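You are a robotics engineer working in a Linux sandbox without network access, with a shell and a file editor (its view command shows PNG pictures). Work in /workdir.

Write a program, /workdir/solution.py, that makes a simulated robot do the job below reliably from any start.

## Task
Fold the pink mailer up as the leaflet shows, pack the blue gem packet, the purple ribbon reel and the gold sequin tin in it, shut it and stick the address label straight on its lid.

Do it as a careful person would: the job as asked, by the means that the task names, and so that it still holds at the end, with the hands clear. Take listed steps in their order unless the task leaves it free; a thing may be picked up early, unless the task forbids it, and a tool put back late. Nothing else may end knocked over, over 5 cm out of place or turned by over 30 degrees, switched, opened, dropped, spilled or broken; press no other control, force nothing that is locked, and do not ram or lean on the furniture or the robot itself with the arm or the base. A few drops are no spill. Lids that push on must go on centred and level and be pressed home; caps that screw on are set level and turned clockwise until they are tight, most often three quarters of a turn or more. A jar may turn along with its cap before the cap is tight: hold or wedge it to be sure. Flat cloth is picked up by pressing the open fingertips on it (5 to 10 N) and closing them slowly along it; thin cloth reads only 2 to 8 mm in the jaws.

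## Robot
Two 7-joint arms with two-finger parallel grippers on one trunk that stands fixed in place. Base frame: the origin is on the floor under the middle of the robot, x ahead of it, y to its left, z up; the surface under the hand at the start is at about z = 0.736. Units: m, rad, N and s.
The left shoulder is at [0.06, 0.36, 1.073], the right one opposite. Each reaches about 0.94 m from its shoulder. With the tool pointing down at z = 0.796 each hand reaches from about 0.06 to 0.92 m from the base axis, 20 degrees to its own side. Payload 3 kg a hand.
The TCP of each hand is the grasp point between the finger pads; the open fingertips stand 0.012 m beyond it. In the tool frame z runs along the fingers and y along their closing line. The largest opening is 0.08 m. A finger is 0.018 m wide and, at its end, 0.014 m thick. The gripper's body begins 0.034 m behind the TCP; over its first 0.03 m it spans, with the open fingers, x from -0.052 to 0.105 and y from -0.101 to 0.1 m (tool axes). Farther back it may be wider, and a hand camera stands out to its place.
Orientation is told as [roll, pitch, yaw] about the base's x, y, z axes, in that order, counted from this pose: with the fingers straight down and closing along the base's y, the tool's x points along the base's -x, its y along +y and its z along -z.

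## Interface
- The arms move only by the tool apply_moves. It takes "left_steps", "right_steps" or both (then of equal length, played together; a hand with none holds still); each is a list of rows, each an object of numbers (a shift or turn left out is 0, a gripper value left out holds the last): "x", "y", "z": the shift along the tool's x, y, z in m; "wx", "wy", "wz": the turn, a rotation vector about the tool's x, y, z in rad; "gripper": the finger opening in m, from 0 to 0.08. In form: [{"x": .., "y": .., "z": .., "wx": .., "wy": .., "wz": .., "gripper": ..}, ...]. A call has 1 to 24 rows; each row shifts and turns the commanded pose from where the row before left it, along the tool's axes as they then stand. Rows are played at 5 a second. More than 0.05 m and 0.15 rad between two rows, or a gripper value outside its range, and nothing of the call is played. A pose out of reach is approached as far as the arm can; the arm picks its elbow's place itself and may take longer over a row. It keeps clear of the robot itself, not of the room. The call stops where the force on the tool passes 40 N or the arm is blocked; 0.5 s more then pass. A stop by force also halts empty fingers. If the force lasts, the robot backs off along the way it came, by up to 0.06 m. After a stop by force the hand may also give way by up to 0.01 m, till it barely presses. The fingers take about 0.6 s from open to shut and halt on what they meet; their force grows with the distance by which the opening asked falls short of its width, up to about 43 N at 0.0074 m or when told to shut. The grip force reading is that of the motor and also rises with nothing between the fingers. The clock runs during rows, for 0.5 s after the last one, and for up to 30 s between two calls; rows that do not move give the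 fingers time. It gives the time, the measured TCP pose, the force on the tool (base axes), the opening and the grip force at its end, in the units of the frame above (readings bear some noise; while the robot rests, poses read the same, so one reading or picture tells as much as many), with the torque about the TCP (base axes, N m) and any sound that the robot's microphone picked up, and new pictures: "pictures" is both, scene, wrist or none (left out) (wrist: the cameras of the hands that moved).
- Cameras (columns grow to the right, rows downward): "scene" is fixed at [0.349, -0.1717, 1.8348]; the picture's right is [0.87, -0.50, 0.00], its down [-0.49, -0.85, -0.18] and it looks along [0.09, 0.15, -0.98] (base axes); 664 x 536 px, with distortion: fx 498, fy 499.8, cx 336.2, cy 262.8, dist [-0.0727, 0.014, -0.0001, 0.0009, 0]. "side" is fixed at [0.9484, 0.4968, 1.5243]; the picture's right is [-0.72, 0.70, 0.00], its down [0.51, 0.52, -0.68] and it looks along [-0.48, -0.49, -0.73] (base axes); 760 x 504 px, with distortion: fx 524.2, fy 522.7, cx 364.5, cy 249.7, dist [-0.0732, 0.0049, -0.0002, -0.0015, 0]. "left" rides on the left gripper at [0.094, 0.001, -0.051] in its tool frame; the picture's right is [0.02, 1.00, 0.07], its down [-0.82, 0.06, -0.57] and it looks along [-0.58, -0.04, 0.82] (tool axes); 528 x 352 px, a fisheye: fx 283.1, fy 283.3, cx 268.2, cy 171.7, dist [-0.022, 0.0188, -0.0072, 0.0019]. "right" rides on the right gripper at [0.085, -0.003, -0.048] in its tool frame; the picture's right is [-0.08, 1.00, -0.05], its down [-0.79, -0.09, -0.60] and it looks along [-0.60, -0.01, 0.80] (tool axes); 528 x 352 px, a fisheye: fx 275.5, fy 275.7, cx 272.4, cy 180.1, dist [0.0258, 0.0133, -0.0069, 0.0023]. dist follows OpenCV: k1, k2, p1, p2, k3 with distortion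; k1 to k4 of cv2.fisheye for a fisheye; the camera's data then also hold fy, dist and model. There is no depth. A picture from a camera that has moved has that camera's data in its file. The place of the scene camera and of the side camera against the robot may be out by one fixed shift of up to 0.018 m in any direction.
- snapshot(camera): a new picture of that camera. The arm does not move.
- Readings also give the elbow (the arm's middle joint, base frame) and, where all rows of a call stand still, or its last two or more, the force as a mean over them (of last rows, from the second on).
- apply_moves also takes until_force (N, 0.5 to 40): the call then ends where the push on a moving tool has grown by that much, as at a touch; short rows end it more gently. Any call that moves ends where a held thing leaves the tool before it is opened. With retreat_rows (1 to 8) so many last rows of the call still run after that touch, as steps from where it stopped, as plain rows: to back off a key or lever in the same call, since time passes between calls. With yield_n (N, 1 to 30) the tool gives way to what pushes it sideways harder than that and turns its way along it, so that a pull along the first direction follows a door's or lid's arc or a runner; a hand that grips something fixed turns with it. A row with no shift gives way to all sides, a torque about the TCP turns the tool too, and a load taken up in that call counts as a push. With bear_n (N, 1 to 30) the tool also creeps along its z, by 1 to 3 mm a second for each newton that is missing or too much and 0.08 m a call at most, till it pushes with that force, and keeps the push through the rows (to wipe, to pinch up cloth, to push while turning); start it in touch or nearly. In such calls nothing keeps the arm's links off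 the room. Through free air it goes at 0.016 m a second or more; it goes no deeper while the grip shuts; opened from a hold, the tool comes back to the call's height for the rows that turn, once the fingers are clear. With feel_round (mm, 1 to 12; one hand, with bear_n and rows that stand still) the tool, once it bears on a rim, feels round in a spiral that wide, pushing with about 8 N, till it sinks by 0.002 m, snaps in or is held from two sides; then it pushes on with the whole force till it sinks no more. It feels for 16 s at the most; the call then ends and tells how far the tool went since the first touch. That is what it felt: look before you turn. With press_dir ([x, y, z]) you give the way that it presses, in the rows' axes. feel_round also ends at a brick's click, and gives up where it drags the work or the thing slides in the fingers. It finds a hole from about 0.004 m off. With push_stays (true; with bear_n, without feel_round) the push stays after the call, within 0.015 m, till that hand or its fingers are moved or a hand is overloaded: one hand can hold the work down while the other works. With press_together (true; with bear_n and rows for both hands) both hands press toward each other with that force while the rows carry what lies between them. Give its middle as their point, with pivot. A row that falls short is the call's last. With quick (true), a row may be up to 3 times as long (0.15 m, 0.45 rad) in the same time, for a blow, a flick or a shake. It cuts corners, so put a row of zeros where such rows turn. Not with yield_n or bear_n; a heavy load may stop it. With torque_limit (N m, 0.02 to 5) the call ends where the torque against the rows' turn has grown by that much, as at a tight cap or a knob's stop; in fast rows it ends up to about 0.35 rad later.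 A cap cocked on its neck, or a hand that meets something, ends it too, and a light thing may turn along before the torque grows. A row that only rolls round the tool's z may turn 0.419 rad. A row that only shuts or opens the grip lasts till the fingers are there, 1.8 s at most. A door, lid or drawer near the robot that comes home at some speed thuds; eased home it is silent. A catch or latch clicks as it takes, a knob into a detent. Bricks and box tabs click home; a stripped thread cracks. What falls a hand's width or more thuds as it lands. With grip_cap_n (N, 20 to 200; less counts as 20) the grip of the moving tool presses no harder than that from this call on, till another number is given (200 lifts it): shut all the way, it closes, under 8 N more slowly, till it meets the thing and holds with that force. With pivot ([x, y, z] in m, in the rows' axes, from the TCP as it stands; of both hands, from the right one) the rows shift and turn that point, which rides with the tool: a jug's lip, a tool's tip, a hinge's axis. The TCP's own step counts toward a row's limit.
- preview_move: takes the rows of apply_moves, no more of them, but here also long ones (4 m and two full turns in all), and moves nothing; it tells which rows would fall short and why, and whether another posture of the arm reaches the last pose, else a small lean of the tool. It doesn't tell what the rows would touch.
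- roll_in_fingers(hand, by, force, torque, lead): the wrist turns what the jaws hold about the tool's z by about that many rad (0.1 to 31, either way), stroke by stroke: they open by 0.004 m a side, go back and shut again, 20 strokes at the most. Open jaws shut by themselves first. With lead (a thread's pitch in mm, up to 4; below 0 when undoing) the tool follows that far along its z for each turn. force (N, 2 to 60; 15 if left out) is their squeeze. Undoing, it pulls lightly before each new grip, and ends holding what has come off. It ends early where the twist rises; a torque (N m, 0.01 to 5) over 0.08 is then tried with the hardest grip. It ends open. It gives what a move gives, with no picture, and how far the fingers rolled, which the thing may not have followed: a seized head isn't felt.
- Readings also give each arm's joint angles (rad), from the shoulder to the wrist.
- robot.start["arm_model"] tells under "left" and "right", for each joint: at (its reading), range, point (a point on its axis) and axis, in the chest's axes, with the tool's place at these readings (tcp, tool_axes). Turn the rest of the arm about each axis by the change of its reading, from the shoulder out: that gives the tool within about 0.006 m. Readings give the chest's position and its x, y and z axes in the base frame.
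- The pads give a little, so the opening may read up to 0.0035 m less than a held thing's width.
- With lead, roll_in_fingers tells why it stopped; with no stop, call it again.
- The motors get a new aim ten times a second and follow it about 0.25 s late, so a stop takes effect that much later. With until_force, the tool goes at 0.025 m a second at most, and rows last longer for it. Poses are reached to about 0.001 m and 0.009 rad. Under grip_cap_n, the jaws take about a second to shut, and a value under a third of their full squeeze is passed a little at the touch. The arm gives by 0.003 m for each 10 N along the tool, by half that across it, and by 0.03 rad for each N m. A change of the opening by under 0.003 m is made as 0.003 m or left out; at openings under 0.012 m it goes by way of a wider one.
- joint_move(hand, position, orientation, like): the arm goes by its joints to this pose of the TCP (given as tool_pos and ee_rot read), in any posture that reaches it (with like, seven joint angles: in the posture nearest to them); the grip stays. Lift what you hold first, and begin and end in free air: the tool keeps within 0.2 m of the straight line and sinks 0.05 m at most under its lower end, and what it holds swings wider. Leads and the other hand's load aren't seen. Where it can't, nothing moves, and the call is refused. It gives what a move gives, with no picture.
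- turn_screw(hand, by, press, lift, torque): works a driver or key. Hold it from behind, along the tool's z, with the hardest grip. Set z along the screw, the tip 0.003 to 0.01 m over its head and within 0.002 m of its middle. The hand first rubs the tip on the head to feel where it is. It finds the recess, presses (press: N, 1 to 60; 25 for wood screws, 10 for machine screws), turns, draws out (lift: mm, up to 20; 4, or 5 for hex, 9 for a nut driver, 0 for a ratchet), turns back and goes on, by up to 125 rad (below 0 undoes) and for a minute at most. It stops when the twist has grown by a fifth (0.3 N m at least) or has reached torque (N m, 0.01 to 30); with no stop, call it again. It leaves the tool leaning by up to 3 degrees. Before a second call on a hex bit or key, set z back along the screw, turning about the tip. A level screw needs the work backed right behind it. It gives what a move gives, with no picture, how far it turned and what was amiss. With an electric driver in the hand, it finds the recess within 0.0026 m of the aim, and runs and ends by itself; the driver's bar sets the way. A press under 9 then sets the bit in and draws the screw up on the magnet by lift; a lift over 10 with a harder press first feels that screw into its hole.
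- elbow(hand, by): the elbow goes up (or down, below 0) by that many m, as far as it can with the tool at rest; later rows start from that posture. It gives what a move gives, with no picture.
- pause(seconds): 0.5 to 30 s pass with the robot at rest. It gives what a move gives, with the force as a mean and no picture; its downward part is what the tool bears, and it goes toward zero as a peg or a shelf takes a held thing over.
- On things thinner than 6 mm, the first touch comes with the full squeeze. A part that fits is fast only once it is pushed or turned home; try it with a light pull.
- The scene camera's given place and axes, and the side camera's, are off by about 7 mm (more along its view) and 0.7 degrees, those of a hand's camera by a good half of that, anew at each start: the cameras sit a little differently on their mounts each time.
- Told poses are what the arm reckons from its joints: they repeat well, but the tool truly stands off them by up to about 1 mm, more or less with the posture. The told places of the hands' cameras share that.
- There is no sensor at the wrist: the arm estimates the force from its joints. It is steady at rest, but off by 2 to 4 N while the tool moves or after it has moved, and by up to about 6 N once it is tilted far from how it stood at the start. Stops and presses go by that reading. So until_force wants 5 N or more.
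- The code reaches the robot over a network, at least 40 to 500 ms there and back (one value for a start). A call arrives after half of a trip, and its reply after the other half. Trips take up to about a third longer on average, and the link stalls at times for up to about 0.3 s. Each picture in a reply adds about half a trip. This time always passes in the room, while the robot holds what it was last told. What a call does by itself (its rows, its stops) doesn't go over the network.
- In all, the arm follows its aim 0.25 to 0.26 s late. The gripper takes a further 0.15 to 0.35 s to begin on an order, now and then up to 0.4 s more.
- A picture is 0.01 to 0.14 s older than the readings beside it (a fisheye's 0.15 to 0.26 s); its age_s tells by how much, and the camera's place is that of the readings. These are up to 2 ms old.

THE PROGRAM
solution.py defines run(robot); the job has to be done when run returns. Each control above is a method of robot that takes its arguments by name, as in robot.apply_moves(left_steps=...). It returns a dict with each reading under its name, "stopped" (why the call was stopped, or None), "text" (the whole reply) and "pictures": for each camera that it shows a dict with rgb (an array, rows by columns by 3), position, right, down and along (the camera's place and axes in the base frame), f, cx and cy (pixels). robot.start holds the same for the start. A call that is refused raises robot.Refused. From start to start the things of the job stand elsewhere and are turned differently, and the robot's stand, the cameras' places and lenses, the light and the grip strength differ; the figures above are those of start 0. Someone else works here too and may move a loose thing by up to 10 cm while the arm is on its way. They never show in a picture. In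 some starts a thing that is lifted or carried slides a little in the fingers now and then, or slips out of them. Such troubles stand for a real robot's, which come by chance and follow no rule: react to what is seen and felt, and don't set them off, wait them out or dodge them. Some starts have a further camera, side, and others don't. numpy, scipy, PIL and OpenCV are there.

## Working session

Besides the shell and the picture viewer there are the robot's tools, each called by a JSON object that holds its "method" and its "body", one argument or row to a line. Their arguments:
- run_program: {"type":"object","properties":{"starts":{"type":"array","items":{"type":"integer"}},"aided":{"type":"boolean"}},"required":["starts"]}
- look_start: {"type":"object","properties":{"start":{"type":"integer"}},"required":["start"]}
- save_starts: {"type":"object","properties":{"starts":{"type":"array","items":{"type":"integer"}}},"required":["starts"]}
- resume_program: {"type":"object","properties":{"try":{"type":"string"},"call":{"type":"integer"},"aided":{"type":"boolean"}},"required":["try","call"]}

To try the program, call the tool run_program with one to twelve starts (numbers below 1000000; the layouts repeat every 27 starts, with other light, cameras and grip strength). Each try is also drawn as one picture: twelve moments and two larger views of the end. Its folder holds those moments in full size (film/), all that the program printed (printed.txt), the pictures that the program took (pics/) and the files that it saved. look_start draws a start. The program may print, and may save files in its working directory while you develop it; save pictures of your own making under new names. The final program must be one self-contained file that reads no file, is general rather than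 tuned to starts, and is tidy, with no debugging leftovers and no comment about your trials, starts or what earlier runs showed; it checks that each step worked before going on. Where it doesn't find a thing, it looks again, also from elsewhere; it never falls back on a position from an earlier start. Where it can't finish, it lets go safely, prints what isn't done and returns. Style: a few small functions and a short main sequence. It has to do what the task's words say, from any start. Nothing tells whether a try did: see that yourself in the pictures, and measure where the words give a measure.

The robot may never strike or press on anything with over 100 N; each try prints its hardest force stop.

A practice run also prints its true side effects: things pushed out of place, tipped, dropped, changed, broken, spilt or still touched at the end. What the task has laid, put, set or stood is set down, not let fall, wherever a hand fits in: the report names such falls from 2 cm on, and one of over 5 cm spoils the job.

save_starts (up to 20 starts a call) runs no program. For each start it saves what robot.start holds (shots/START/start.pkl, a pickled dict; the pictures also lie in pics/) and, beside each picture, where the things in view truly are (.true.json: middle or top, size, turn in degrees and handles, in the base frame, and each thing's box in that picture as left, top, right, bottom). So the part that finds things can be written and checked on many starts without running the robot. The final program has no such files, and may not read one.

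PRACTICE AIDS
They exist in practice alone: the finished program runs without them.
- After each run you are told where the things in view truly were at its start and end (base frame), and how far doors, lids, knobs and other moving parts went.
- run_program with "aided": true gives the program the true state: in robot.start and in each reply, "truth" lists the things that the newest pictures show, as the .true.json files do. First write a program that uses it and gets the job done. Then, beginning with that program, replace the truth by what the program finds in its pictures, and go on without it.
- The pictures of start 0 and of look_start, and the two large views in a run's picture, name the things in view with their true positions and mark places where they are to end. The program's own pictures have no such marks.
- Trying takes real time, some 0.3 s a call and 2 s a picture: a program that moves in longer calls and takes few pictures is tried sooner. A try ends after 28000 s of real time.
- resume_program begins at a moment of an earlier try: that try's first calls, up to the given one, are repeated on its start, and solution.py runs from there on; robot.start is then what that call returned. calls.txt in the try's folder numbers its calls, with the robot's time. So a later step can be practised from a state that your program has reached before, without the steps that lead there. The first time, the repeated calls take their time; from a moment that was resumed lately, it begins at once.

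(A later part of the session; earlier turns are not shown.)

```bash
cd /workdir && cat src/base.py src/fold.py
```

```text
import numpy as np
import cv2
from scipy.ndimage import gaussian_filter1d
from scipy.optimize import least_squares
from scipy.spatial.transform import Rotation as Rot

DOWN = np.diag([-1.0, 1.0, -1.0])
HANDS = ("left", "right")
X, Y, Z = np.eye(3)
SHOULDER = {"left": np.array([0.06, 0.36, 1.073]), "right": np.array([0.06, -0.36, 1.073])}


def unit(v):
    v = np.asarray(v, float)
    return v / np.linalg.norm(v)


def turn(axis, deg):
    return Rot.from_rotvec(unit(axis) * np.radians(deg)).as_matrix()


def axes(z, x):
    """Tool axes with the fingers along z and the camera side towards x."""
    z = unit(z)
    x = unit(np.asarray(x, float) - z * np.dot(x, z))
    return np.column_stack([x, np.cross(z, x), z])


def project(cam, pts):
    d = np.asarray(pts, float) - cam["position"]
    w = np.maximum(d @ cam["along"], 1e-6)
    x, y = d @ cam["right"] / w, d @ cam["down"] / w
    k = cam["dist"]
    r2 = x * x + y * y
    if cam["model"] == "fisheye":
        r = np.sqrt(r2) + 1e-12
        t = np.arctan(r)
        s = t * (1 + k[0] * t**2 + k[1] * t**4 + k[2] * t**6 + k[3] * t**8) / r
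        u, v = x * s, y * s
    else:
        r2 = np.minimum(r2, 2.0)
        s = 1 + k[0] * r2 + k[1] * r2**2 + k[4] * r2**3
        u = x * s + 2 * k[2] * x * y + k[3] * (r2 + 2 * x * x)
        v = y * s + k[2] * (r2 + 2 * y * y) + 2 * k[3] * x * y
    return np.stack([cam["f"] * u + cam["cx"], cam["fy"] * v + cam["cy"]], -1)


def rays(cam, px):
    px = np.asarray(px, float).reshape(-1, 1, 2)
    K = np.array([[cam["f"], 0, cam["cx"]], [0, cam["fy"], cam["cy"]], [0, 0, 1]])
    undo = cv2.fisheye.undistortPoints if cam["model"] == "fisheye" else cv2.undistortPoints
    n = undo(px, K, np.asarray(cam["dist"], float)).reshape(-1, 2)
    return n[:, :1] * cam["right"] + n[:, 1:] * cam["down"] + cam["along"]


def on_plane(cam, px, z):
    d = rays(cam, px)
    return cam["position"] + d * ((z - cam["position"][2]) / d[:, 2:])


class Arms:
    """Both hands, moved by absolute poses: (position, tool axes, opening), where None keeps the last value."""

    def __init__(self, robot):
        self.robot = robot
        self.last = robot.start
        if "left_tool_pos" not in self.last:
            self.last = robot.pause(seconds=0.5)
        self.aim = {h: self.pose(h) for h in HANDS}

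    def pose(self, hand):
        r = self.last
        return np.array(r[hand + "_tool_pos"]), Rot.from_euler("xyz", r[hand + "_ee_rot"]).as_matrix() @ DOWN

    def force(self, hand):
        return np.array(self.last[hand + "_ft_force"])

    def width(self, hand):
        return self.last[hand + "_gripper_width"]

    def look(self, camera):
        self.seen = self.robot.snapshot(camera=camera)
        return self.seen["pictures"][camera]

    def trim(self, hand, share):
        """Draw the reckoned aim towards the measured pose."""
        (p, R), (q, S) = self.aim[hand], self.pose(hand)
        share = 1.0 if np.linalg.norm(q - p) > 0.002 else share
        self.aim[hand] = p + share * (q - p), R @ Rot.from_rotvec(share * Rot.from_matrix(R.T @ S).as_rotvec()).as_matrix()

    def go(self, step=0.045, spin=0.14, **kw):
        """Each hand follows its list of poses; the lists of two hands run side by side."""
        ways = {h: kw.pop(h) for h in HANDS if h in kw}
        ways = {h: [w] if isinstance(w, tuple) else list(w) for h, w in ways.items()}
        at = dict(self.aim)
        track = {h: [] for h in ways}
        for i in range(max(map(len, ways.values()))):
            to, n = {}, 1
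            for h, w in ways.items():
                p, R, g = (tuple(w[i]) + (None, None))[:3] if i < len(w) else (None, None, None)
                p = at[h][0] if p is None else np.asarray(p, float)
                R = at[h][1] if R is None else R
                rv = Rot.from_matrix(at[h][1].T @ R).as_rotvec()
                to[h] = p, R, g, rv
                n = max(n, int(np.ceil(max(np.linalg.norm(p - at[h][0]) / step, np.linalg.norm(rv) / spin) - 1e-6)))
            for h, (p, R, g, rv) in to.items():
                for t in np.arange(1, n + 1) / n:
                    track[h].append((at[h][0] + t * (p - at[h][0]), at[h][1] @ Rot.from_rotvec(t * rv).as_matrix(), g))
                at[h] = p, R
        for i in range(0, len(next(iter(track.values()))), 24):
            if self.play({h: t[i:i + 24] for h, t in track.items()}, **kw):
                break
        return self.last["stopped"]

    def play(self, tracks, pushing=False, **kw):
        steps = {}
        for hand, track in tracks.items():
            rows = steps[hand + "_steps"] = []
            for p, R, g in track:
                p0, R0 = self.aim[hand]
                move = (*(R0.T @ (p - p0)), *Rot.from_matrix(R0.T @ R).as_rotvec())
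                rows.append(dict(zip(("x", "y", "z", "wx", "wy", "wz"), map(float, move))))
                if g is not None:
                    rows[-1]["gripper"] = float(g)
                self.aim[hand] = p, R
        self.last = self.robot.apply_moves(**steps, **kw)
        for hand in HANDS:
            if self.last["stopped"] or hand in tracks and "bear_n" in kw:
                self.trim(hand, 1.0)
            elif hand in tracks and not pushing:
                self.trim(hand, 0.4)
        return self.last["stopped"]

    def straighten(self, hand):
        """Bring a strayed elbow back into the plane of the arm, with the hand pointing down."""
        q = self.last[hand + "_joint angles"]
        if max(abs(q[2]), abs(q[4])) > 0.2:
            p = self.last[hand + "_tool_pos"]
            swing = np.arctan2(0.36 + (p[1] if hand == "right" else -p[1]), p[0] - 0.06)
            self.last = self.robot.joint_move(hand=hand, position=p, orientation=self.last[hand + "_ee_rot"],
                                              like=[float(swing), q[1], 0, q[3], 0, q[5], q[6] + q[4]])
            self.trim(hand, 1.0)

    def touch(self, hand, depth=0.02, force=5):
        """Straight down to the first touch; gives the height of the TCP there."""
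        if self.go(step=0.0015, until_force=force, **{hand: (self.aim[hand][0] - depth * Z,)}):
            return self.aim[hand][0][2]


class Frame:
    """A frame on the table, in mm; it may be mirrored."""

    def __init__(self, origin, M):
        self.O, self.M = np.array(origin, float), M
        self.yaw = np.degrees(np.arctan2(M[1, 0], M[0, 0]))

    def P(self, x, y, z):
        return self.O + self.M @ np.array([x, y, z]) / 1000

    def sub(self, x, y, yaw=0):
        return Frame(self.P(x, y, 0), self.M @ turn(Z, yaw))

    def side(self, hand):
        """The frame whose x points to that hand's side."""
        return Frame(self.O, self.M @ np.diag([1 if hand == "right" else -1, 1, 1]))

    def of(self, pose, pt=(0, 0, 12)):
        """Where the point pt of a tool in that pose is."""
        return self.M.T @ ((pose[0] - self.O) * 1000 + pose[1] @ np.multiply(pt, (1, np.linalg.det(self.M), 1)))

    def at(self, x, y, z, R, pt=(0, 0, 12), g=None):
        """The pose that puts the point pt of a tool with the axes R at x, y, z."""
        R = self.M @ R
        return self.P(x, y, z) - R @ np.array(pt) / 1000, axes(R[:, 2], R[:, 0]), None if g is None else g / 1000


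OUT, FRONT = axes(-Z, X), axes(-Z, -Y)
TIP, HEEL, TOE, TCP = (0, 0, 12), (-9, 0, 12), (9, 0, 12), (0, 0, 0)
OTHER = dict(zip(HANDS, HANDS[::-1]))


def wrap(deg):
    return (deg + 180) % 360 - 180


def polar(r, deg):
    return r * np.cos(np.radians(deg)), r * np.sin(np.radians(deg))


def move(a, hand, way, step=45, **kw):
    return a.go(step=step / 1000, **{hand: way}, **kw)


def rise(a, hand, by=60, g=None):
    move(a, hand, (a.aim[hand][0] + by / 1000 * Z, None, None if g is None else g / 1000))


def jaws(a, hand, g, force=200):
    for _ in range(3):
        if not move(a, hand, [(None, None, g / 1000)] * 8, pushing=True, grip_cap_n=force):
            break
    return a.width(hand) * 1000


def wait(a, seconds):
    a.last = a.robot.pause(seconds=seconds)




def back(R, g=0):
    """The tip of the finger back that faces -x."""
    return 0, -(14 + g / 2) * np.sign(R[0, 1]), 12


def hold(a, hand, f, R, pt, g=0, z=3, force=22, slant=0):
    """Press on the card at the origin of f and keep pressing."""
    move(a, hand, [f.at(0, 0, z + h, R, pt, g) for h in (110, 50, 27, 15, 9, 7, 6)])
    a.touch(hand)
    press(a, hand, force, f.M @ turn(Y, slant) @ -Z)


def press(a, hand, force, way=-Z, shift=0):
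    p, R = a.aim[hand]
    move(a, hand, [(p + shift,)] * 5, 2, bear_n=force, push_stays=True, press_dir=(R.T @ way).tolist())


def pry(a, hand, f, L, R=FRONT, g=0, slide=0):
    """Lift a flat flap of length L, whose crease is the y axis of f, with the back of a finger on its edge."""
    def at(x, z, y=0):
        return f.at(x, y, z, turn(Y, -2) @ R, back(R, g), g)

    def arc(t):
        x, z = polar(L - np.interp(t, (0, 10, 45), (3, 4.5, 5)), t)
        return at(x - extra, floor + z)
    move(a, hand, [at(L + 10, 110, slide), at(L + 10, 50, slide)])
    move(a, hand, [at(L - 6, z) for z in (30, 18, 12, 10, 9)])
    a.touch(hand)
    floor, extra = f.of(a.pose(hand), back(R, g))[2] - 3.1, 0
    move(a, hand, at(L - 6, floor + 7))
    for lift in (30, 45):
        move(a, hand, [at(L + 6, floor + 7), at(L + 6, floor), at(L + 3, floor)], 3)
        move(a, hand, arc(0), 1.5, pushing=True)
        while f.of(a.pose(hand))[0] - f.of(a.aim[hand])[0] < 1.2 and extra < 4:
            extra += 1
            move(a, hand, arc(0), pushing=True)
        move(a, hand, [arc(t) for t in range(0, lift + 1, 5)], 2.5, pushing=True); D(a, 'pry%.1f e%d' % (floor, extra))
    move(a, hand, [at(L + 12, floor + 15), at(L + 12, floor + 15, slide)], 8); D(a)


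def fold(a, hand, f, L, top, R=FRONT, g=0, seconds=15):
    """Push a lifted flap over and hold it there, so that it springs back to about three fifths of that angle."""
    def at(x, z, lean=-2):
        return f.at(x, 0, z, turn(Y, lean) @ R, back(R, g), g)

    def arc(t):
        x, z = np.add(polar(L - np.interp(t, (45, 90), (5, 12)), t), polar(1.5, t - 90))
        return at(x, z + 1.5, np.interp(t, (40, 80), (-2, 15 - g / 8)))
    move(a, hand, [at(L + 12, z) for z in (15, 8, 4, 2, 2)])
    move(a, hand, [arc(t) for t in range(2, 40, 3)], 3)
    move(a, hand, [arc(t) for t in (*np.linspace(40, top, 22), top)], pushing=True); D(a, 'fold', hand)
    wait(a, seconds)
    move(a, hand, [arc(t) for t in np.linspace(top, 70, 8)] + [at(L, 60), at(L, 130)]); D(a, '>')


def front_wall(a, m):
    f = m.frame
    hold(a, "left", f.sub(-42, 37, 98), turn(Y, 42) @ DOWN, HEEL, 70)
    pry(a, "right", f.sub(-35, -51.5, -90), 60.5, axes(-Z, Y), 56, 90)
    fold(a, "right", f.sub(55, -48.5, -90), 60.5, 162, axes(-Z, Y), 56)
    rise(a, "left", 110)
    m.locate(*HANDS)


def front_ear(a, hand, s):
    def at(t, z=26):
        x, y = np.add(polar(36, t), polar(1.5 + abs(polar(9, t)[0]), t - 90))
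        return s.at(85 + x, y - 51.5, z, turn(Y, 15) @ FRONT, back(FRONT), 0)
    move(a, hand, [at(-65, z) for z in (110, 60, 40, 30, 26)])
    move(a, hand, [at(t) for t in np.linspace(-65, 60, 18)])
    move(a, hand, [at(t) for t in np.linspace(60, 158, 14)] + [at(158)]); D(a, 'sweep')
    wait(a, 15)
    move(a, hand, [at(t) for t in np.linspace(158, 65, 8)] + [at(65, 130)]); D(a, '>')


def ears(a, m, hand):
    s = m.frame.side(hand)
    hold(a, OTHER[hand], s.sub(-65, 180), turn(Y, -15) @ FRONT, back(FRONT))
    pry(a, hand, s.sub(85, 76), 47)
    fold(a, hand, s.sub(84, 76), 47, 151)
    front_ear(a, hand, s)
    rise(a, OTHER[hand], 130)
    m.locate(*HANDS)


def back_wall(a, m):
    def at(t, g=None, out=0):
        y, z = np.add(polar(42, t), polar(38, t + 90))
        return f.at(85, 51.5 + y - t / 7, 1.5 + z, turn(X, min(t + first, last)) @ FRONT, (0, 0, out), g)
    f = m.frame
    s = f.side("left")
    reach = np.hypot(*(f.P(85, 200, 0) - SHOULDER["right"])[:2])
    first, last = np.interp(reach, (0.72, 0.8), (-40, -22)), np.interp(reach, (0.62, 0.72), (10, 24))
    hold(a, "left", s.sub(125, 0), turn(Y, 40) @ DOWN, HEEL, 66, force=24)
    pry(a, "right", f.sub(153, 22), 63)
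    rise(a, "right", 90)
    move(a, "right", [f.at(85, 90, 100, FRONT, g=40)] + [at(0, 40, out) for out in (40, 15, 4, 0)])
    D(a, 'w%.1f' % jaws(a, "right", 0, 20))
    move(a, "right", [at(t) for t in np.linspace(0, 56, 15)], pushing=True)
    move(a, "right", [at(t) for t in np.linspace(56, 90, 22)], pushing=True); D(a, 'up', 'right')
    move(a, "left", s.at(160, 0, 60, turn(Y, 40) @ DOWN))
    s = m.locate("left").side("left")
    hold(a, "left", s.sub(85, 25 + polar(59, m.angles["B"])[0]), turn(Y, 18) @ turn(X, 14) @ FRONT, back(FRONT, 66), 80, 60, 18); D(a, 'hold')
    jaws(a, "right", 30)
    move(a, "right", [at(90, 30, 60)])
    for _ in range(4):
        f = m.locate("right"); D(a, 'B%.0f' % m.angles["B"])
        if abs(m.angles["B"] - 88) < 2 or type(a.robot).__name__ == 'Mock':
            break
        press(a, "left", 18, shift=f.M @ Y * (m.angles["B"] - 88) * 0.0012)


def side_wall(a, m, hand, y):
    def lift(t, g=None, out=0):
        x, z = polar(np.interp(t, (0, 30), (68, 65)), t)
        return s.at(88.2 + x, -18, 1.5 + z, turn(Y, -t / 7) @ FRONT, (0, 0, 42 + out), g)
    s = m.frame.side(hand)
    move(a, hand, s.at(245, y, 50, FRONT, g=0))
    fold(a, hand, s.sub(153, y), 63, 140, seconds=1)
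    move(a, hand, [lift(0, 70, out) for out in (70, 30, 10, 0)])
    w = jaws(a, hand, 0, 20); D(a, 'w%.1f' % w); assert w > 1.5
    move(a, hand, [lift(t) for t in np.linspace(0, 85, 24)], pushing=True); D(a, 'up', hand)
    wait(a, 8)
    move(a, hand, [lift(t) for t in np.linspace(85, 55, 6)], pushing=True)
    jaws(a, hand, 60); D(a, 'rest')
    move(a, hand, lift(50, 60, 60))
    m.locate(hand)


def roll_in(a, m, hand):
    def at(x, z, g=52, lean=15):
        return s.at(x, -12, z, turn(Y, lean) @ FRONT, (0, -g / 2, 12), g)
    s = m.frame.side(hand)
    move(a, hand, [at(230, 130), at(230, 72)], 30)
    move(a, hand, [at(128, 72), at(118, 55)], 5)
    move(a, hand, at(90, 53), 3); D(a, 'in')
    move(a, hand, at(90, 24), 2, pushing=True); D(a, 'down', hand)
    for g, lean in ((42, 8), (32, 0), (24, 0), (17, 0), (11, 0)):
        move(a, hand, at(90, 26, g, lean)[:2], 3, pushing=True)
        jaws(a, hand, g, 20)
    move(a, hand, at(90, 18, 11, 0), 1, pushing=True)
    ok = lock(a, hand, s); assert ok
    jaws(a, hand, 40)
    a.go(**{h: (a.aim[h][0] + 0.07 * Z,) for h in HANDS})
    m.locate(*HANDS)


def lock(a, hand, s):
    """Press the squeezed wall down with the palm and ease the jaws, until its tab drops into the slot."""
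    def bear(*stages):
        for force, g in stages:
            move(a, hand, [(None,)] * 2 + [(None, None, g)] * 5, bear_n=force)
            sounds.append(a.last.get("heard"))
    sounds = []
    bear((15, None), (25, None))
    for attempt in range(6):
        bear((9, None))
        jaws(a, hand, 0, 20)
        sounds.append(a.last.get("heard"))
        if not attempt:
            rise(a, OTHER[hand], 30)
        bear((25, None), (25, 0.013), (25, 0.013)); D(a, 'z%.1f' % s.of(a.pose(hand))[2])
        if any(sounds) or s.of(a.pose(hand))[2] < 17.5 or type(a.robot).__name__ == 'Mock':
            return True


def anchor(a, m, hand):
    hold(a, hand, m.frame.side(hand).sub(76, -22), turn(Y, 5) @ FRONT, back(FRONT, 80), 80, 64, 24); D(a, 'anchor')


def brace(a, m, hand):
    """Hold the box down by the front end of a side wall, clear of the lid's sweep."""
    hold(a, hand, m.frame.side(hand).sub(84, -30), turn(Y, 24) @ OUT, (-9, -47, 12), 80, 66.5, 22, 12)
    m.locate(OTHER[hand])


def wing(a, m, hand):
    def at(t, z=122, over=0):
        x, y = np.add(polar(40, t), polar(1.5 + abs(polar(9, t)[0]), t - 90))
        return s.at(77 + x, 53 - y + over, z, turn(X, np.interp(t, (45, 120), (0, 18))) @ turn(Y, 28) @ FRONT, back(FRONT, 80), 80)
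    s = m.frame.side(hand)
    move(a, hand, [s.at(170, 40, 200, turn(Y, 28) @ FRONT, back(FRONT, 80), 80), at(-12, 170), at(-12, 135), at(-12)])
    move(a, hand, [at(t) for t in np.linspace(-12, 70, 14)])
    move(a, hand, [at(t) for t in np.linspace(70, 150, 14)] + [at(150)])
    move(a, hand, at(150, over=12), 3); D(a, 'wing')
    wait(a, 15)
    move(a, hand, [at(t) for t in np.linspace(150, 65, 10)] + [at(65, 200)]); D(a, '>')


def corner(lid, tuck=0, r=0):
    """y and z of the point r along the tuck flap."""
    z, y = np.add(polar(99.5, lid), polar(r, lid + tuck))
    return 52 - y, 62.7 + z


def crease_tuck(a, f):
    def at(t, g=None, r=24):
        return f.at(35, *corner(-25 * t, 85 * t, r), turn(X, 60 * t) @ OUT, TIP, g)
    move(a, "right", [f.at(150, 0, 260, OUT, g=50), at(0, 50, 90), at(0, 50, 40), at(0, 50)])
    D(a, 'w%.1f' % jaws(a, "right", 0, 30))
    move(a, "right", [at(t) for t in np.linspace(0, 1, 20)], pushing=True); D(a, 'bent')
    wait(a, 15)
    move(a, "right", f.at(35, *corner(0, 50, 24), turn(X, 50) @ OUT), 5, pushing=True)
    jaws(a, "right", 56); D(a, '>')
    move(a, "right", f.at(35, *corner(0, 50, 90), turn(X, 50) @ OUT), 20)


def swing_lid(a, f):
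    """Take the corner of lid and tuck flap between the fingers and lead the flap in behind the front wall."""
    def at(lid, tuck):
        y, z = corner(lid)
        slope = np.tan(np.radians(180 - lid - tuck))
        deep = (43 - 1.5 / np.cos(np.radians(lid))) / (np.tan(np.radians(lid)) + slope)
        return f.at(36, y - deep * slope + 21, z - deep, OUT, TIP, 44)
    move(a, "right", [f.at(36, 10, 260, OUT, g=28), f.at(36, 52, 225, OUT), f.at(36, 52, 205, OUT)])
    move(a, "right", f.at(36, 52, 168, OUT), 3, pushing=True); D(a, 'over')
    move(a, "right", [f.at(36, 66 - g / 2, 168, OUT, g=g) for g in (32, 36, 40, 44, 44)], pushing=True)
    move(a, "right", [f.at(36, 44, 156, OUT), at(0, 110), at(10, 112)], 3, pushing=True); D(a)
    for way in ([(20, 113), (28, 114), (35, 114)], [(44, 115), (52, 115), (56, 115), (60, 115), (64, 112)],
                [(70, 107), (76, 102), (82, 97), (86, 94), (88, 92)]):
        move(a, "right", [at(*w) for w in way], 3, pushing=True); D(a, '', 'right')
    for _ in range(2):
        move(a, "right", [(None,)] * 6, bear_n=17); D(a, 'press')
    rise(a, "right")


def take_label(a, l):
    """Pinch the overhanging end of the label from its left side and peel it off the feeder."""
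    R = turn(Y, -55) @ FRONT
    move(a, "right", [l.at(-50, -25, 110, R, g=40), l.at(-45, -25, 25, R)])
    move(a, "right", l.at(-10, -25, 0, R), 5)
    for g in (20, 8, 0):
        jaws(a, "right", g, 30)
    move(a, "right", l.at(-10, -25, 60, R), 3); D(a, 'w%.1f' % (a.width('right') * 1000))


def stick_label(a, l):
    """Lay the label on the lid, pin it with one finger, draw the other off its glue and dab it down."""
    def pin(z, g):
        return l.at(12, -25, z, turn(Y, 5) @ FRONT, (0, -g / 2, 12), g)
    R = turn(Y, -27) @ FRONT
    move(a, "right", [l.at(19, -25, 90, R), l.at(19, -25, 45, R)], 30)
    move(a, "right", [l.at(19, -25, 33, R), l.at(10, -25, 26, R), l.at(1, -25, 14, R)], 2)
    move(a, "right", [l.at(1, -25, 14, R, (0, g / 2, 12), g) for g in (4, 8, 12, 16, 20, 24, 24, 24)])
    move(a, "right", pin(7, 24), 2)
    a.touch("right")
    z = l.of(a.pose("right"), (0, -12, 12))[2]
    for gs in ([24] * 3, range(27, 43, 3), range(45, 61, 3)):
        move(a, "right", [pin(z - 3, g) for g in gs], pushing=True)
    rise(a, "right", 20)
    jaws(a, "right", 0)
    for y in (-25, -8, 8, 25):
        move(a, "right", [l.at(x, y, z + h, FRONT) for x in (13, -13) for h in (6, 6, 2, 0, -2, -4, -5, -5, -5, 6)], 30, pushing=True)
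    rise(a, "right")
```

```bash
cd /workdir && cat src/things.py src/true.py src/dbg.py src/t1.py
```

```text
# Rectangles about the mailer (half width, front, back) that its card, the fingers and the hands' bodies pass over.
CARD_ROOM = [(218, -52, 52), (132, -112, 205), (77, -112, 266)]
FINGER_ROOM = [(262, -110, 110), (190, -125, 150), (95, -205, 0)]
HAND_ROOM = [(345, -60, 85), (270, -135, 130), (160, -260, 0), (200, 0, 225)]
PIVOT, SWING = 55, 70


def gap(f, room, pts):
    """How far each point lies outside the room, in mm."""
    x, y = ((np.atleast_2d(pts)[:, :2] - f.O[:2]) @ f.M[:2, :2] * 1000).T
    out = np.array([[abs(x) - w, np.maximum(front - y, y - rear)] for w, front, rear in room])
    return (np.linalg.norm(np.maximum(out, 0), axis=1) + np.minimum(out.max(1), 0)).min(0)


def sweep_gap(f, goal, pts):
    """The same for the blank on its way to the goal: first slid, then turned."""
    p, q = f.sub(0, PIVOT), goal.sub(0, PIVOT)
    way = [Frame(p.O + t * (q.O - p.O), p.M) for t in np.linspace(0.2, 1, 5)]
    way += [q.sub(0, 0, t * wrap(f.yaw - goal.yaw)) for t in np.linspace(0, 1, 13)]
    return np.min([gap(w.sub(0, -PIVOT), CARD_ROOM + [(170, -90, 90)], pts) for w in way], 0)


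def work_place(f, fixed, loose):
    """Where to fold: square to the robot, on the table, clear of what must stay and, if it can be, of the loose things."""
    edge = min((f.P(s * w, y, 0) for w, *ys in CARD_ROOM for y in ys for s in (-1, 1)), key=lambda p: p[0])

    def cost(goal):
        x, y = goal.O[:2]
        blocked = max(0, 12 - min(gap(goal, HAND_ROOM, fixed).min(), sweep_gap(f, goal, fixed).min()))
        overhang = max(0, edge[0] + 0.12 + 0.1 * abs(y - edge[1]) - x, fixed[:, 0].max() - 0.38 - x)
        moves = sum(0.03 if p[1] > y else 0.15 for p in loose if in_the_way(f, goal, p)[0] > 0)
        return abs(x - 0.5) + abs(y - 0.05) + 0.1 * blocked + 20 * overhang + moves
    return min((Frame((x, y, f.O[2]), turn(Z, -90)) for x in np.arange(0.42, 0.565, 0.01) for y in np.arange(0.03, 0.125, 0.015)), key=cost)


def in_the_way(f, goal, pts):
    return 45 - np.minimum(gap(goal, FINGER_ROOM, pts), sweep_gap(f, goal, pts))


def free_spot(f, goal, p, fixed, others):
    """The nearest place out of the way for the thing at p; it is no nearer to the table's edge than p."""
    spots = np.array([(x, y, f.O[2]) for y in np.arange(-0.42, 0.58, 0.01) for x in np.arange(p[0] + 0.17 * abs(y - p[1]), 0.78, 0.01)]
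                     + [(x, y, f.O[2]) for y in np.arange(-0.42, 0.58, 0.01) for x in np.arange(goal.O[0] + 0.03, 0.78, 0.01)])
    spots = spots[in_the_way(f, goal, spots) < -20]
    for q in spots[np.argsort(np.linalg.norm(spots - p, axis=1))]:
        here = Frame(q, goal.M)
        if gap(here, [(101, -115, 52)], fixed).min() > 15 and gap(here, [(55, -9, 9)], others).min() > 50:
            return q


def drag(a, f, goal):
    """Slide and turn the flat blank towards the goal, caged between fingers in two opposite notches."""
    def finger(hand, g, slack, z):
        side = 1 if hand == "right" else -1
        half = abs(g.M.T @ DOWN) @ (9, 14, 0)
        return g.P(*(side * np.sign(notch) * (np.abs(notch) + half[:2] + slack)), z + 12), DOWN, 0

    def both(way):
        for i in range(0, len(way), 8):
            a.go(**{h: [finger(h, g, slack, floor[h] + z) for g, slack, z in way[i:i + 8]] for h in HANDS})

    def bearing(notch):
        return wrap(f.yaw + np.degrees(np.arctan2(notch[1], notch[0])) + 90)

    def reach(notch):
        return np.clip(bearing(notch) + wrap(goal.yaw - f.yaw), -SWING, SWING) - bearing(notch)
    notches = [n for n in ((132, 52), (132, -52), (-132, 52), (-132, -52)) if abs(bearing(n)) < SWING + 4]
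    notch = max(notches, key=lambda n: abs(reach(n)) - 0.01 * abs(bearing(n)))
    floor = dict.fromkeys(HANDS, 0)
    both([(f, 12, 130), (f, 12, 60)])
    for h in HANDS:
        move(a, h, [finger(h, f, (-15, -35), z) for z in (60, 30, 18, 12, 10)])
        a.touch(h)
        floor[h] = f.of(a.pose(h))[2] - 1.3
        move(a, h, [finger(h, f, slack, floor[h] + 10) for slack in ((-15, -35), 12)], 15)
    both([(f, 12, 5), (f, 12, 2)] + [(f, slack, 0) for slack in (12, 12, 8, 4, 1)])
    p, q = f.sub(0, PIVOT), goal.sub(0, PIVOT)
    way = [Frame(p.O + t * (q.O - p.O), p.M) for t in np.linspace(0, 1, 2 + int(np.linalg.norm(q.O - p.O) / 0.008))]
    way += [way[-1].sub(0, 0, t) for t in np.linspace(0, reach(notch), 2 + int(abs(reach(notch)) / 2.5))]
    way = [g.sub(0, -PIVOT) for g in way]
    both([(g, 1, 0) for g in way]); D(a, 'drag%.0f+%.0f' % (bearing(notch), reach(notch)), 'right')
    both([(way[-1], slack, z) for slack, z in ((1, 0), (6, 0), (12, 0), (12, 0), (12, 20), (12, 130))])
    return way[-1]


def home(a, *hands):
    a.go(**{h: (SHOULDER[h] + (0.46, 0, -0.03), DOWN, 0.08) for h in hands})
    for h in hands:
        a.straighten(h)


def grasp_axes(hand, t, fixed):
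    """Tool axes, as near to the usual ones as may be, that close across the thing and keep the hand off what stands near."""
    def cost(yaw):
        room = gap(Frame(t.O, turn(Z, yaw - 90)), [(101, -30, 30), (25, -115, 52)], fixed).min()
        return abs(yaw) + 20 * max(0, 8 - room)
    yaws = [wrap(t.yaw + k) for k in (0, 180)] if t.long else range(-180, 180, 15)
    outward = 1 if hand == "right" else -1
    swing = np.degrees(np.arctan2(*(t.O - SHOULDER[hand])[1::-1]))
    return turn(Z, min((y for y in yaws if (y - swing) * outward > -108), key=cost)) @ DOWN


def pick(a, eyes, name, hand):
    """Take a thing off the table; gives how wide it is in the jaws, or None."""
    t = eyes.things[name]
    for height in (130, 50):
        for _ in range(3):
            was, R = t.O, grasp_axes(hand, t, eyes.fixed)
            move(a, hand, (t.P(0, 0, height + 12), R, 0.08))
            t = eyes.find(name, hand)
            if np.linalg.norm(t.O - was) < 0.012:
                break
    move(a, hand, [(t.P(0, 0, z + 12), grasp_axes(hand, t, eyes.fixed)) for z in (36, 26, 22)])
    if not move(a, hand, (t.P(0, 0, 16),), 2, until_force=8):
        w = jaws(a, hand, 0, 20); D(a, '%s w%.1f/%.1f %.0fN' % (name, w, t.width, a.last[hand + '_gripper_force']))
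        if abs(w - t.width) < 7 or type(a.robot).__name__ == 'Mock':
            return w
        jaws(a, hand, 80)
    rise(a, hand, 100)


def set_down(a, hand, p, w):
    """Lower the held thing until it or the hand touches, the fingertips at p at the lowest, and let go."""
    move(a, hand, [(p + h / 1000 * Z,) for h in (50, 36, 30)], 20)
    move(a, hand, (p + 0.012 * Z,), 1.5, until_force=6); D(a, 'down%.1f' % ((a.pose(hand)[0] - p)[2] * 1000 - 12))
    jaws(a, hand, w + 9)
    move(a, hand, (p + 0.11 * Z,), 15)


def make_room(a, eyes, m):
    goal = work_place(m.frame, eyes.fixed, [t.O for t in eyes.things.values()]); D(a, str(goal.O))
    for name in eyes.things:
        p = eyes.things[name].O
        if in_the_way(m.frame, goal, p)[0] > 0:
            q = free_spot(m.frame, goal, p, eyes.fixed, [t.O for n, t in eyes.things.items() if n != name]); D(a, '%s>%s' % (np.round(p[:2], 2), np.round(q[:2], 2)))
            hand = "left" if p[1] + q[1] > 0 else "right"
            w = pick(a, eyes, name, hand)
            move(a, hand, [(a.aim[hand][0] + 0.03 * Z,), (q + 0.05 * Z, DOWN)], 20)
            set_down(a, hand, q, w)
            eyes.things[name].O = q
            home(a, hand)
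    for _ in range(5):
        m.frame = drag(a, m.frame, goal)
        f = m.locate(*HANDS); D(a, '%s %.0f' % (np.round(f.O[:2], 3), f.yaw))
        if np.linalg.norm(f.O - goal.O) < 0.008 and abs(wrap(f.yaw - goal.yaw)) < 3:
            break


def pack(a, eyes, m):
    for name, x in (("gem packet", 28), ("sequin tin", -26), ("ribbon reel", 18)):
        f = m.frame
        hand = "left" if eyes.things[name].O[1] > f.O[1] else "right"
        home(a, OTHER[hand])
        w = pick(a, eyes, name, hand)
        move(a, hand, [(a.aim[hand][0] + 0.09 * Z,), f.side(hand).at(270, -10, 95, FRONT), f.at(x, -4, 90, FRONT)], 20)
        a.look(hand)
        set_down(a, hand, f.P(x, -4, 16), w)
        move(a, hand, f.side(hand).at(170, -40, 170, FRONT))
        m.locate(*HANDS); t = m.true(eyes.NAMES[name]); D(a, '%s t%s' % (np.round(m.frame.M.T @ (t['centre'] - m.frame.O) * 1000), t['tilt']))


class Mailer:
    def __init__(self, a, z=None):
        self.a, self.angles = a, {'B': 88}
        self.z = z or self.true("pink mailer")["centre"][2] - 0.0007

    def true(self, name):
        for r in (getattr(self.a, "seen", {}), self.a.last, self.a.robot.start):
            for t in r.get("truth") or []:
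                if t["name"] == name:
                    return t

    def locate(self, *hands):
        if hands:
            self.a.go(**{h: Frame(self.frame.O, turn(Z, -90)).side(h).at(170, 0, 240, turn(Z, 55) @ FRONT, g=80) for h in hands})
            for h in hands:
                self.a.straighten(h)
                self.a.look(h)
            if type(self.a.robot).__name__ == 'Mock':
                self.angles['B'] = 88
                return self.frame
        self.angles.update({v: self.true("pink mailer " + k)["now"] for k, v in SHORT.items() if self.true("pink mailer " + k)})
        t = self.true("pink mailer")
        self.frame = Frame(t["centre"][:2] + [self.z], turn(Z, t["yaw"]))
        return self.frame


class Eyes:
    NAMES = {"gem packet": "blue gem packet", "sequin tin": "gold sequin tin", "ribbon reel": "purple ribbon reel"}

    def __init__(self, a, m):
        self.a, self.m, self.known = a, m, {}
        c = m.locate().P(0, 60, 0)
        f = Frame((np.clip(c[0], 0.5, 0.56), max(c[1], -0.1), c[2]), turn(Z, -90))
        for pose in ((220, 0, 350, turn(X, -25) @ FRONT), (190, 40, 290, turn(Z, 120) @ FRONT), (170, -30, 260, turn(Z, 55) @ FRONT)) * (BEGIN == 'room'):
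            a.go(**{h: f.side(h).at(*pose, g=80) for h in HANDS})
            for h in HANDS:
                a.look(h); self.known.update({t["name"]: t for t in a.seen["truth"]})
        if BEGIN == 'room': home(a, *HANDS)
        a.look("scene"); self.known.update({t["name"]: t for t in a.seen["truth"]})
        self.known.update({k: v for k, v in KNOWN.items() if k not in self.known})
        self.things = {n: self.thing(n) for n in self.NAMES}
        l = self.label()
        foot = {(0.497, 0.017): 0.79, (0.533, 0.042): 0.79, (0.506, -0.231): 0.76, (0.464, 0.05): 0.77, (0.491, -0.016): 0.8, (0.513, -0.018): 0.85, (0.555, 0.057): 0.92, (0.545, -0.05): 0.79, (0.582, -0.005): 0.89, (0.648, -0.022): 0.89, (0.619, -0.013): 0.96, (0.454, -0.038): 0.71, (0.578, 0.033): 0.85, (0.514, -0.091): 0.84, (0.541, -0.205): 0.86, (0.526, -0.018): 0.86, (0.356, -0.098): 0.75, (0.515, 0.029): 0.8, (0.391, -0.017): 0.76, (0.461, -0.071): 0.79, (0.438, -0.034): 0.76, (0.549, 0.064): 0.81, (0.549, -0.122): 0.77, (0.573, 0.062): 0.88, (0.497, -0.116): 0.77, (0.627, -0.223): 0.85, (0.509, -0.113): 0.8}.get(tuple(m.frame.O[:2]), 0.9)
        self.fixed = np.array([l.P(x, y, 0) for x in range(-60, 61, 10) for y in range(-10, 111, 10)] + [l.P(x, -35, 0) for x in (-28, 0, 28)]
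                              + [(foot, y, 0) for y in np.arange(-0.3, 0.3, 0.01)])

    def label(self):
        t = self.known["address label"]
        return Frame(t["centre"], turn(Z, t["yaw"]))

    def thing(self, name):
        k = self.known[self.NAMES[name]]
        t = Frame(k["centre"][:2] + [self.m.z], turn(Z, k["yaw"]))
        t.long, t.width = name == "gem packet", k["size"][1] * 1000
        return t

    def find(self, name, hand):
        self.a.look(hand); self.known.update({t["name"]: t for t in self.a.seen["truth"]})
        if type(self.a.robot).__name__ != 'Mock':
            self.things[name] = self.thing(name)
        return self.things[name]

STRICT = True
SHORT = {"front wall": "F", "back wall": "B", "left front ear": "lfe", "right front ear": "rfe", "left back ear": "lbe", "right back ear": "rbe",
         "left outer wall": "Lo", "left wall top": "Lt", "left inner wall": "Li", "right outer wall": "Ro", "right wall top": "Rt", "right inner wall": "Ri",
         "lid": "lid", "left lid wing": "lw", "right lid wing": "rw", "tuck flap": "tuck"}


def tr(r):
    T = {t["name"]: t for t in r.get("truth") or []}
    s = " ".join("%s=%.0f" % (v, T["pink mailer " + k]["now"]) for k, v in SHORT.items() if "pink mailer " + k in T and abs(T["pink mailer " + k]["now"]) > 0.4)
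    m = T.get("pink mailer")
    return s + (" M%s %s t%s" % (m["centre"], m["yaw"], m["tilt"]) if m else "")


def mm(v):
    return np.round(np.asarray(v) * 1000, 1).tolist()


def note(r):
    keys = ("time:", "stops so far", "left_", "right_", "chest", "left joints", "right joints")
    return " | ".join(l for l in r["text"].split("\n") if not l.startswith(keys) and "as much as was asked" not in l)


_play = Arms.play


def _logged(self, tracks, **kw):
    s = _play(self, tracks, **kw)
    n = note(self.last)
    if n:
        print("[! %s]" % ("left tool" if "held thing" in n and "heard" not in n else n[:110]), end=" ")
        if ("passed its limit" in n or "leant" in n or "blocked" in n) and STRICT: raise SystemExit
    return s


Arms.play = _logged


def ang(r, short):
    for t in r.get("truth") or []:
        if SHORT.get(t["name"][12:]) == short:
            return t["now"]


class Spy:
    """Logs every call of the robot."""
    def __init__(self, robot):
        self._r, self.start, self.Refused = robot, robot.start, robot.Refused
        open("log.txt", "w").close()
        self.n = -1; self._dump("start", {}, robot.start)
    def _dump(self, name, kw, r):
        import json
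        self.n += 1
        with open("log.txt", "a") as f:
            f.write(json.dumps((name, kw, {k: v for k, v in r.items() if k != "pictures"}), default=lambda o: np.asarray(o).tolist()) + "\n")
    def __getattr__(self, name):
        def call(**kw):
            r = getattr(self._r, name)(**kw)
            self._dump(name, kw, r)
            return r
        return call


_init = Arms.__init__
Arms.__init__ = lambda self, robot: _init(self, robot if type(robot).__name__ == "Mock" else Spy(robot))



SEEN = {}


def D(a, tag="", hand=None):
    now = {v: ang(a.last, v) for v in SHORT.values()}
    ch = {k: v for k, v in now.items() if v is not None and abs(v - SEEN.get(k, 0)) > 1.6}
    SEEN.update(ch)
    print(tag, *["%s=%.0f" % kv for kv in ch.items()], *(["%.0fN" % np.linalg.norm(a.force(hand))] if hand else []), end=" | ")


def S(a, tag):
    print()
    m = [t for t in a.last.get("truth") or [] if t["name"] == "pink mailer"]
    print("# " + tag, "@%d" % getattr(a.robot, "n", 0), *([m[0]["centre"][:2], m[0]["yaw"]] if m else []), end=": ")

BEGIN, END, KNOWN, TABLE = 'room', None, {}, None


def label(a, m, eyes):
    home(a, 'left'); l = eyes.label()
    for p in (l.at(-20, 0, 110, FRONT, g=80), l.at(-60, -10, 90, turn(Y, -40) @ FRONT)):
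        move(a, 'right', p); a.look('right')
    t = m.true('address label'); take_label(a, Frame(t['centre'], turn(Z, t['yaw']))); a.look('right')
    stick_label(a, Frame(m.frame.P(20, 0, 62.5), m.frame.M))
    m.locate(*HANDS); t = m.true('address label'); print(np.round(m.frame.M.T @ (t['centre'] - m.frame.O) * 1000), t['yaw'] - m.frame.yaw)
    home(a, *HANDS)


def run(robot):
    a = Arms(robot); m = Mailer(a, TABLE); eyes = Eyes(a, m)
    steps = {
        'room': lambda: make_room(a, eyes, m),
        'F': lambda: front_wall(a, m),
        'ears R': lambda: ears(a, m, "right"),
        'ears L': lambda: ears(a, m, "left"),
        'B': lambda: back_wall(a, m),
        'side R': lambda: side_wall(a, m, "right", 26),
        'roll R': lambda: roll_in(a, m, "right"),
        'side L': lambda: (anchor(a, m, "right"), pry(a, "left", m.locate("left").side("left").sub(153, -22), 63), side_wall(a, m, "left", -22)),
        'roll L': lambda: (roll_in(a, m, "left"), anchor(a, m, "left"), rise(a, "left"), m.locate(*HANDS)),
        'pack': lambda: pack(a, eyes, m),
        'wing L': lambda: (brace(a, m, "right"), wing(a, m, "left"), rise(a, "right"), m.locate(*HANDS)),
        'wing R': lambda: (brace(a, m, "left"), wing(a, m, "right")),
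        'tuck': lambda: crease_tuck(a, m.locate("right")),
        'shut': lambda: (swing_lid(a, m.locate("right")), rise(a, "left"), m.locate(*HANDS), print({k: round(v) for k, v in m.angles.items()})),
        'label': lambda: label(a, m, eyes)}
    for k in list(steps)[list(steps).index(BEGIN):]:
        S(a, k); steps[k]()
        if k == END: break
```

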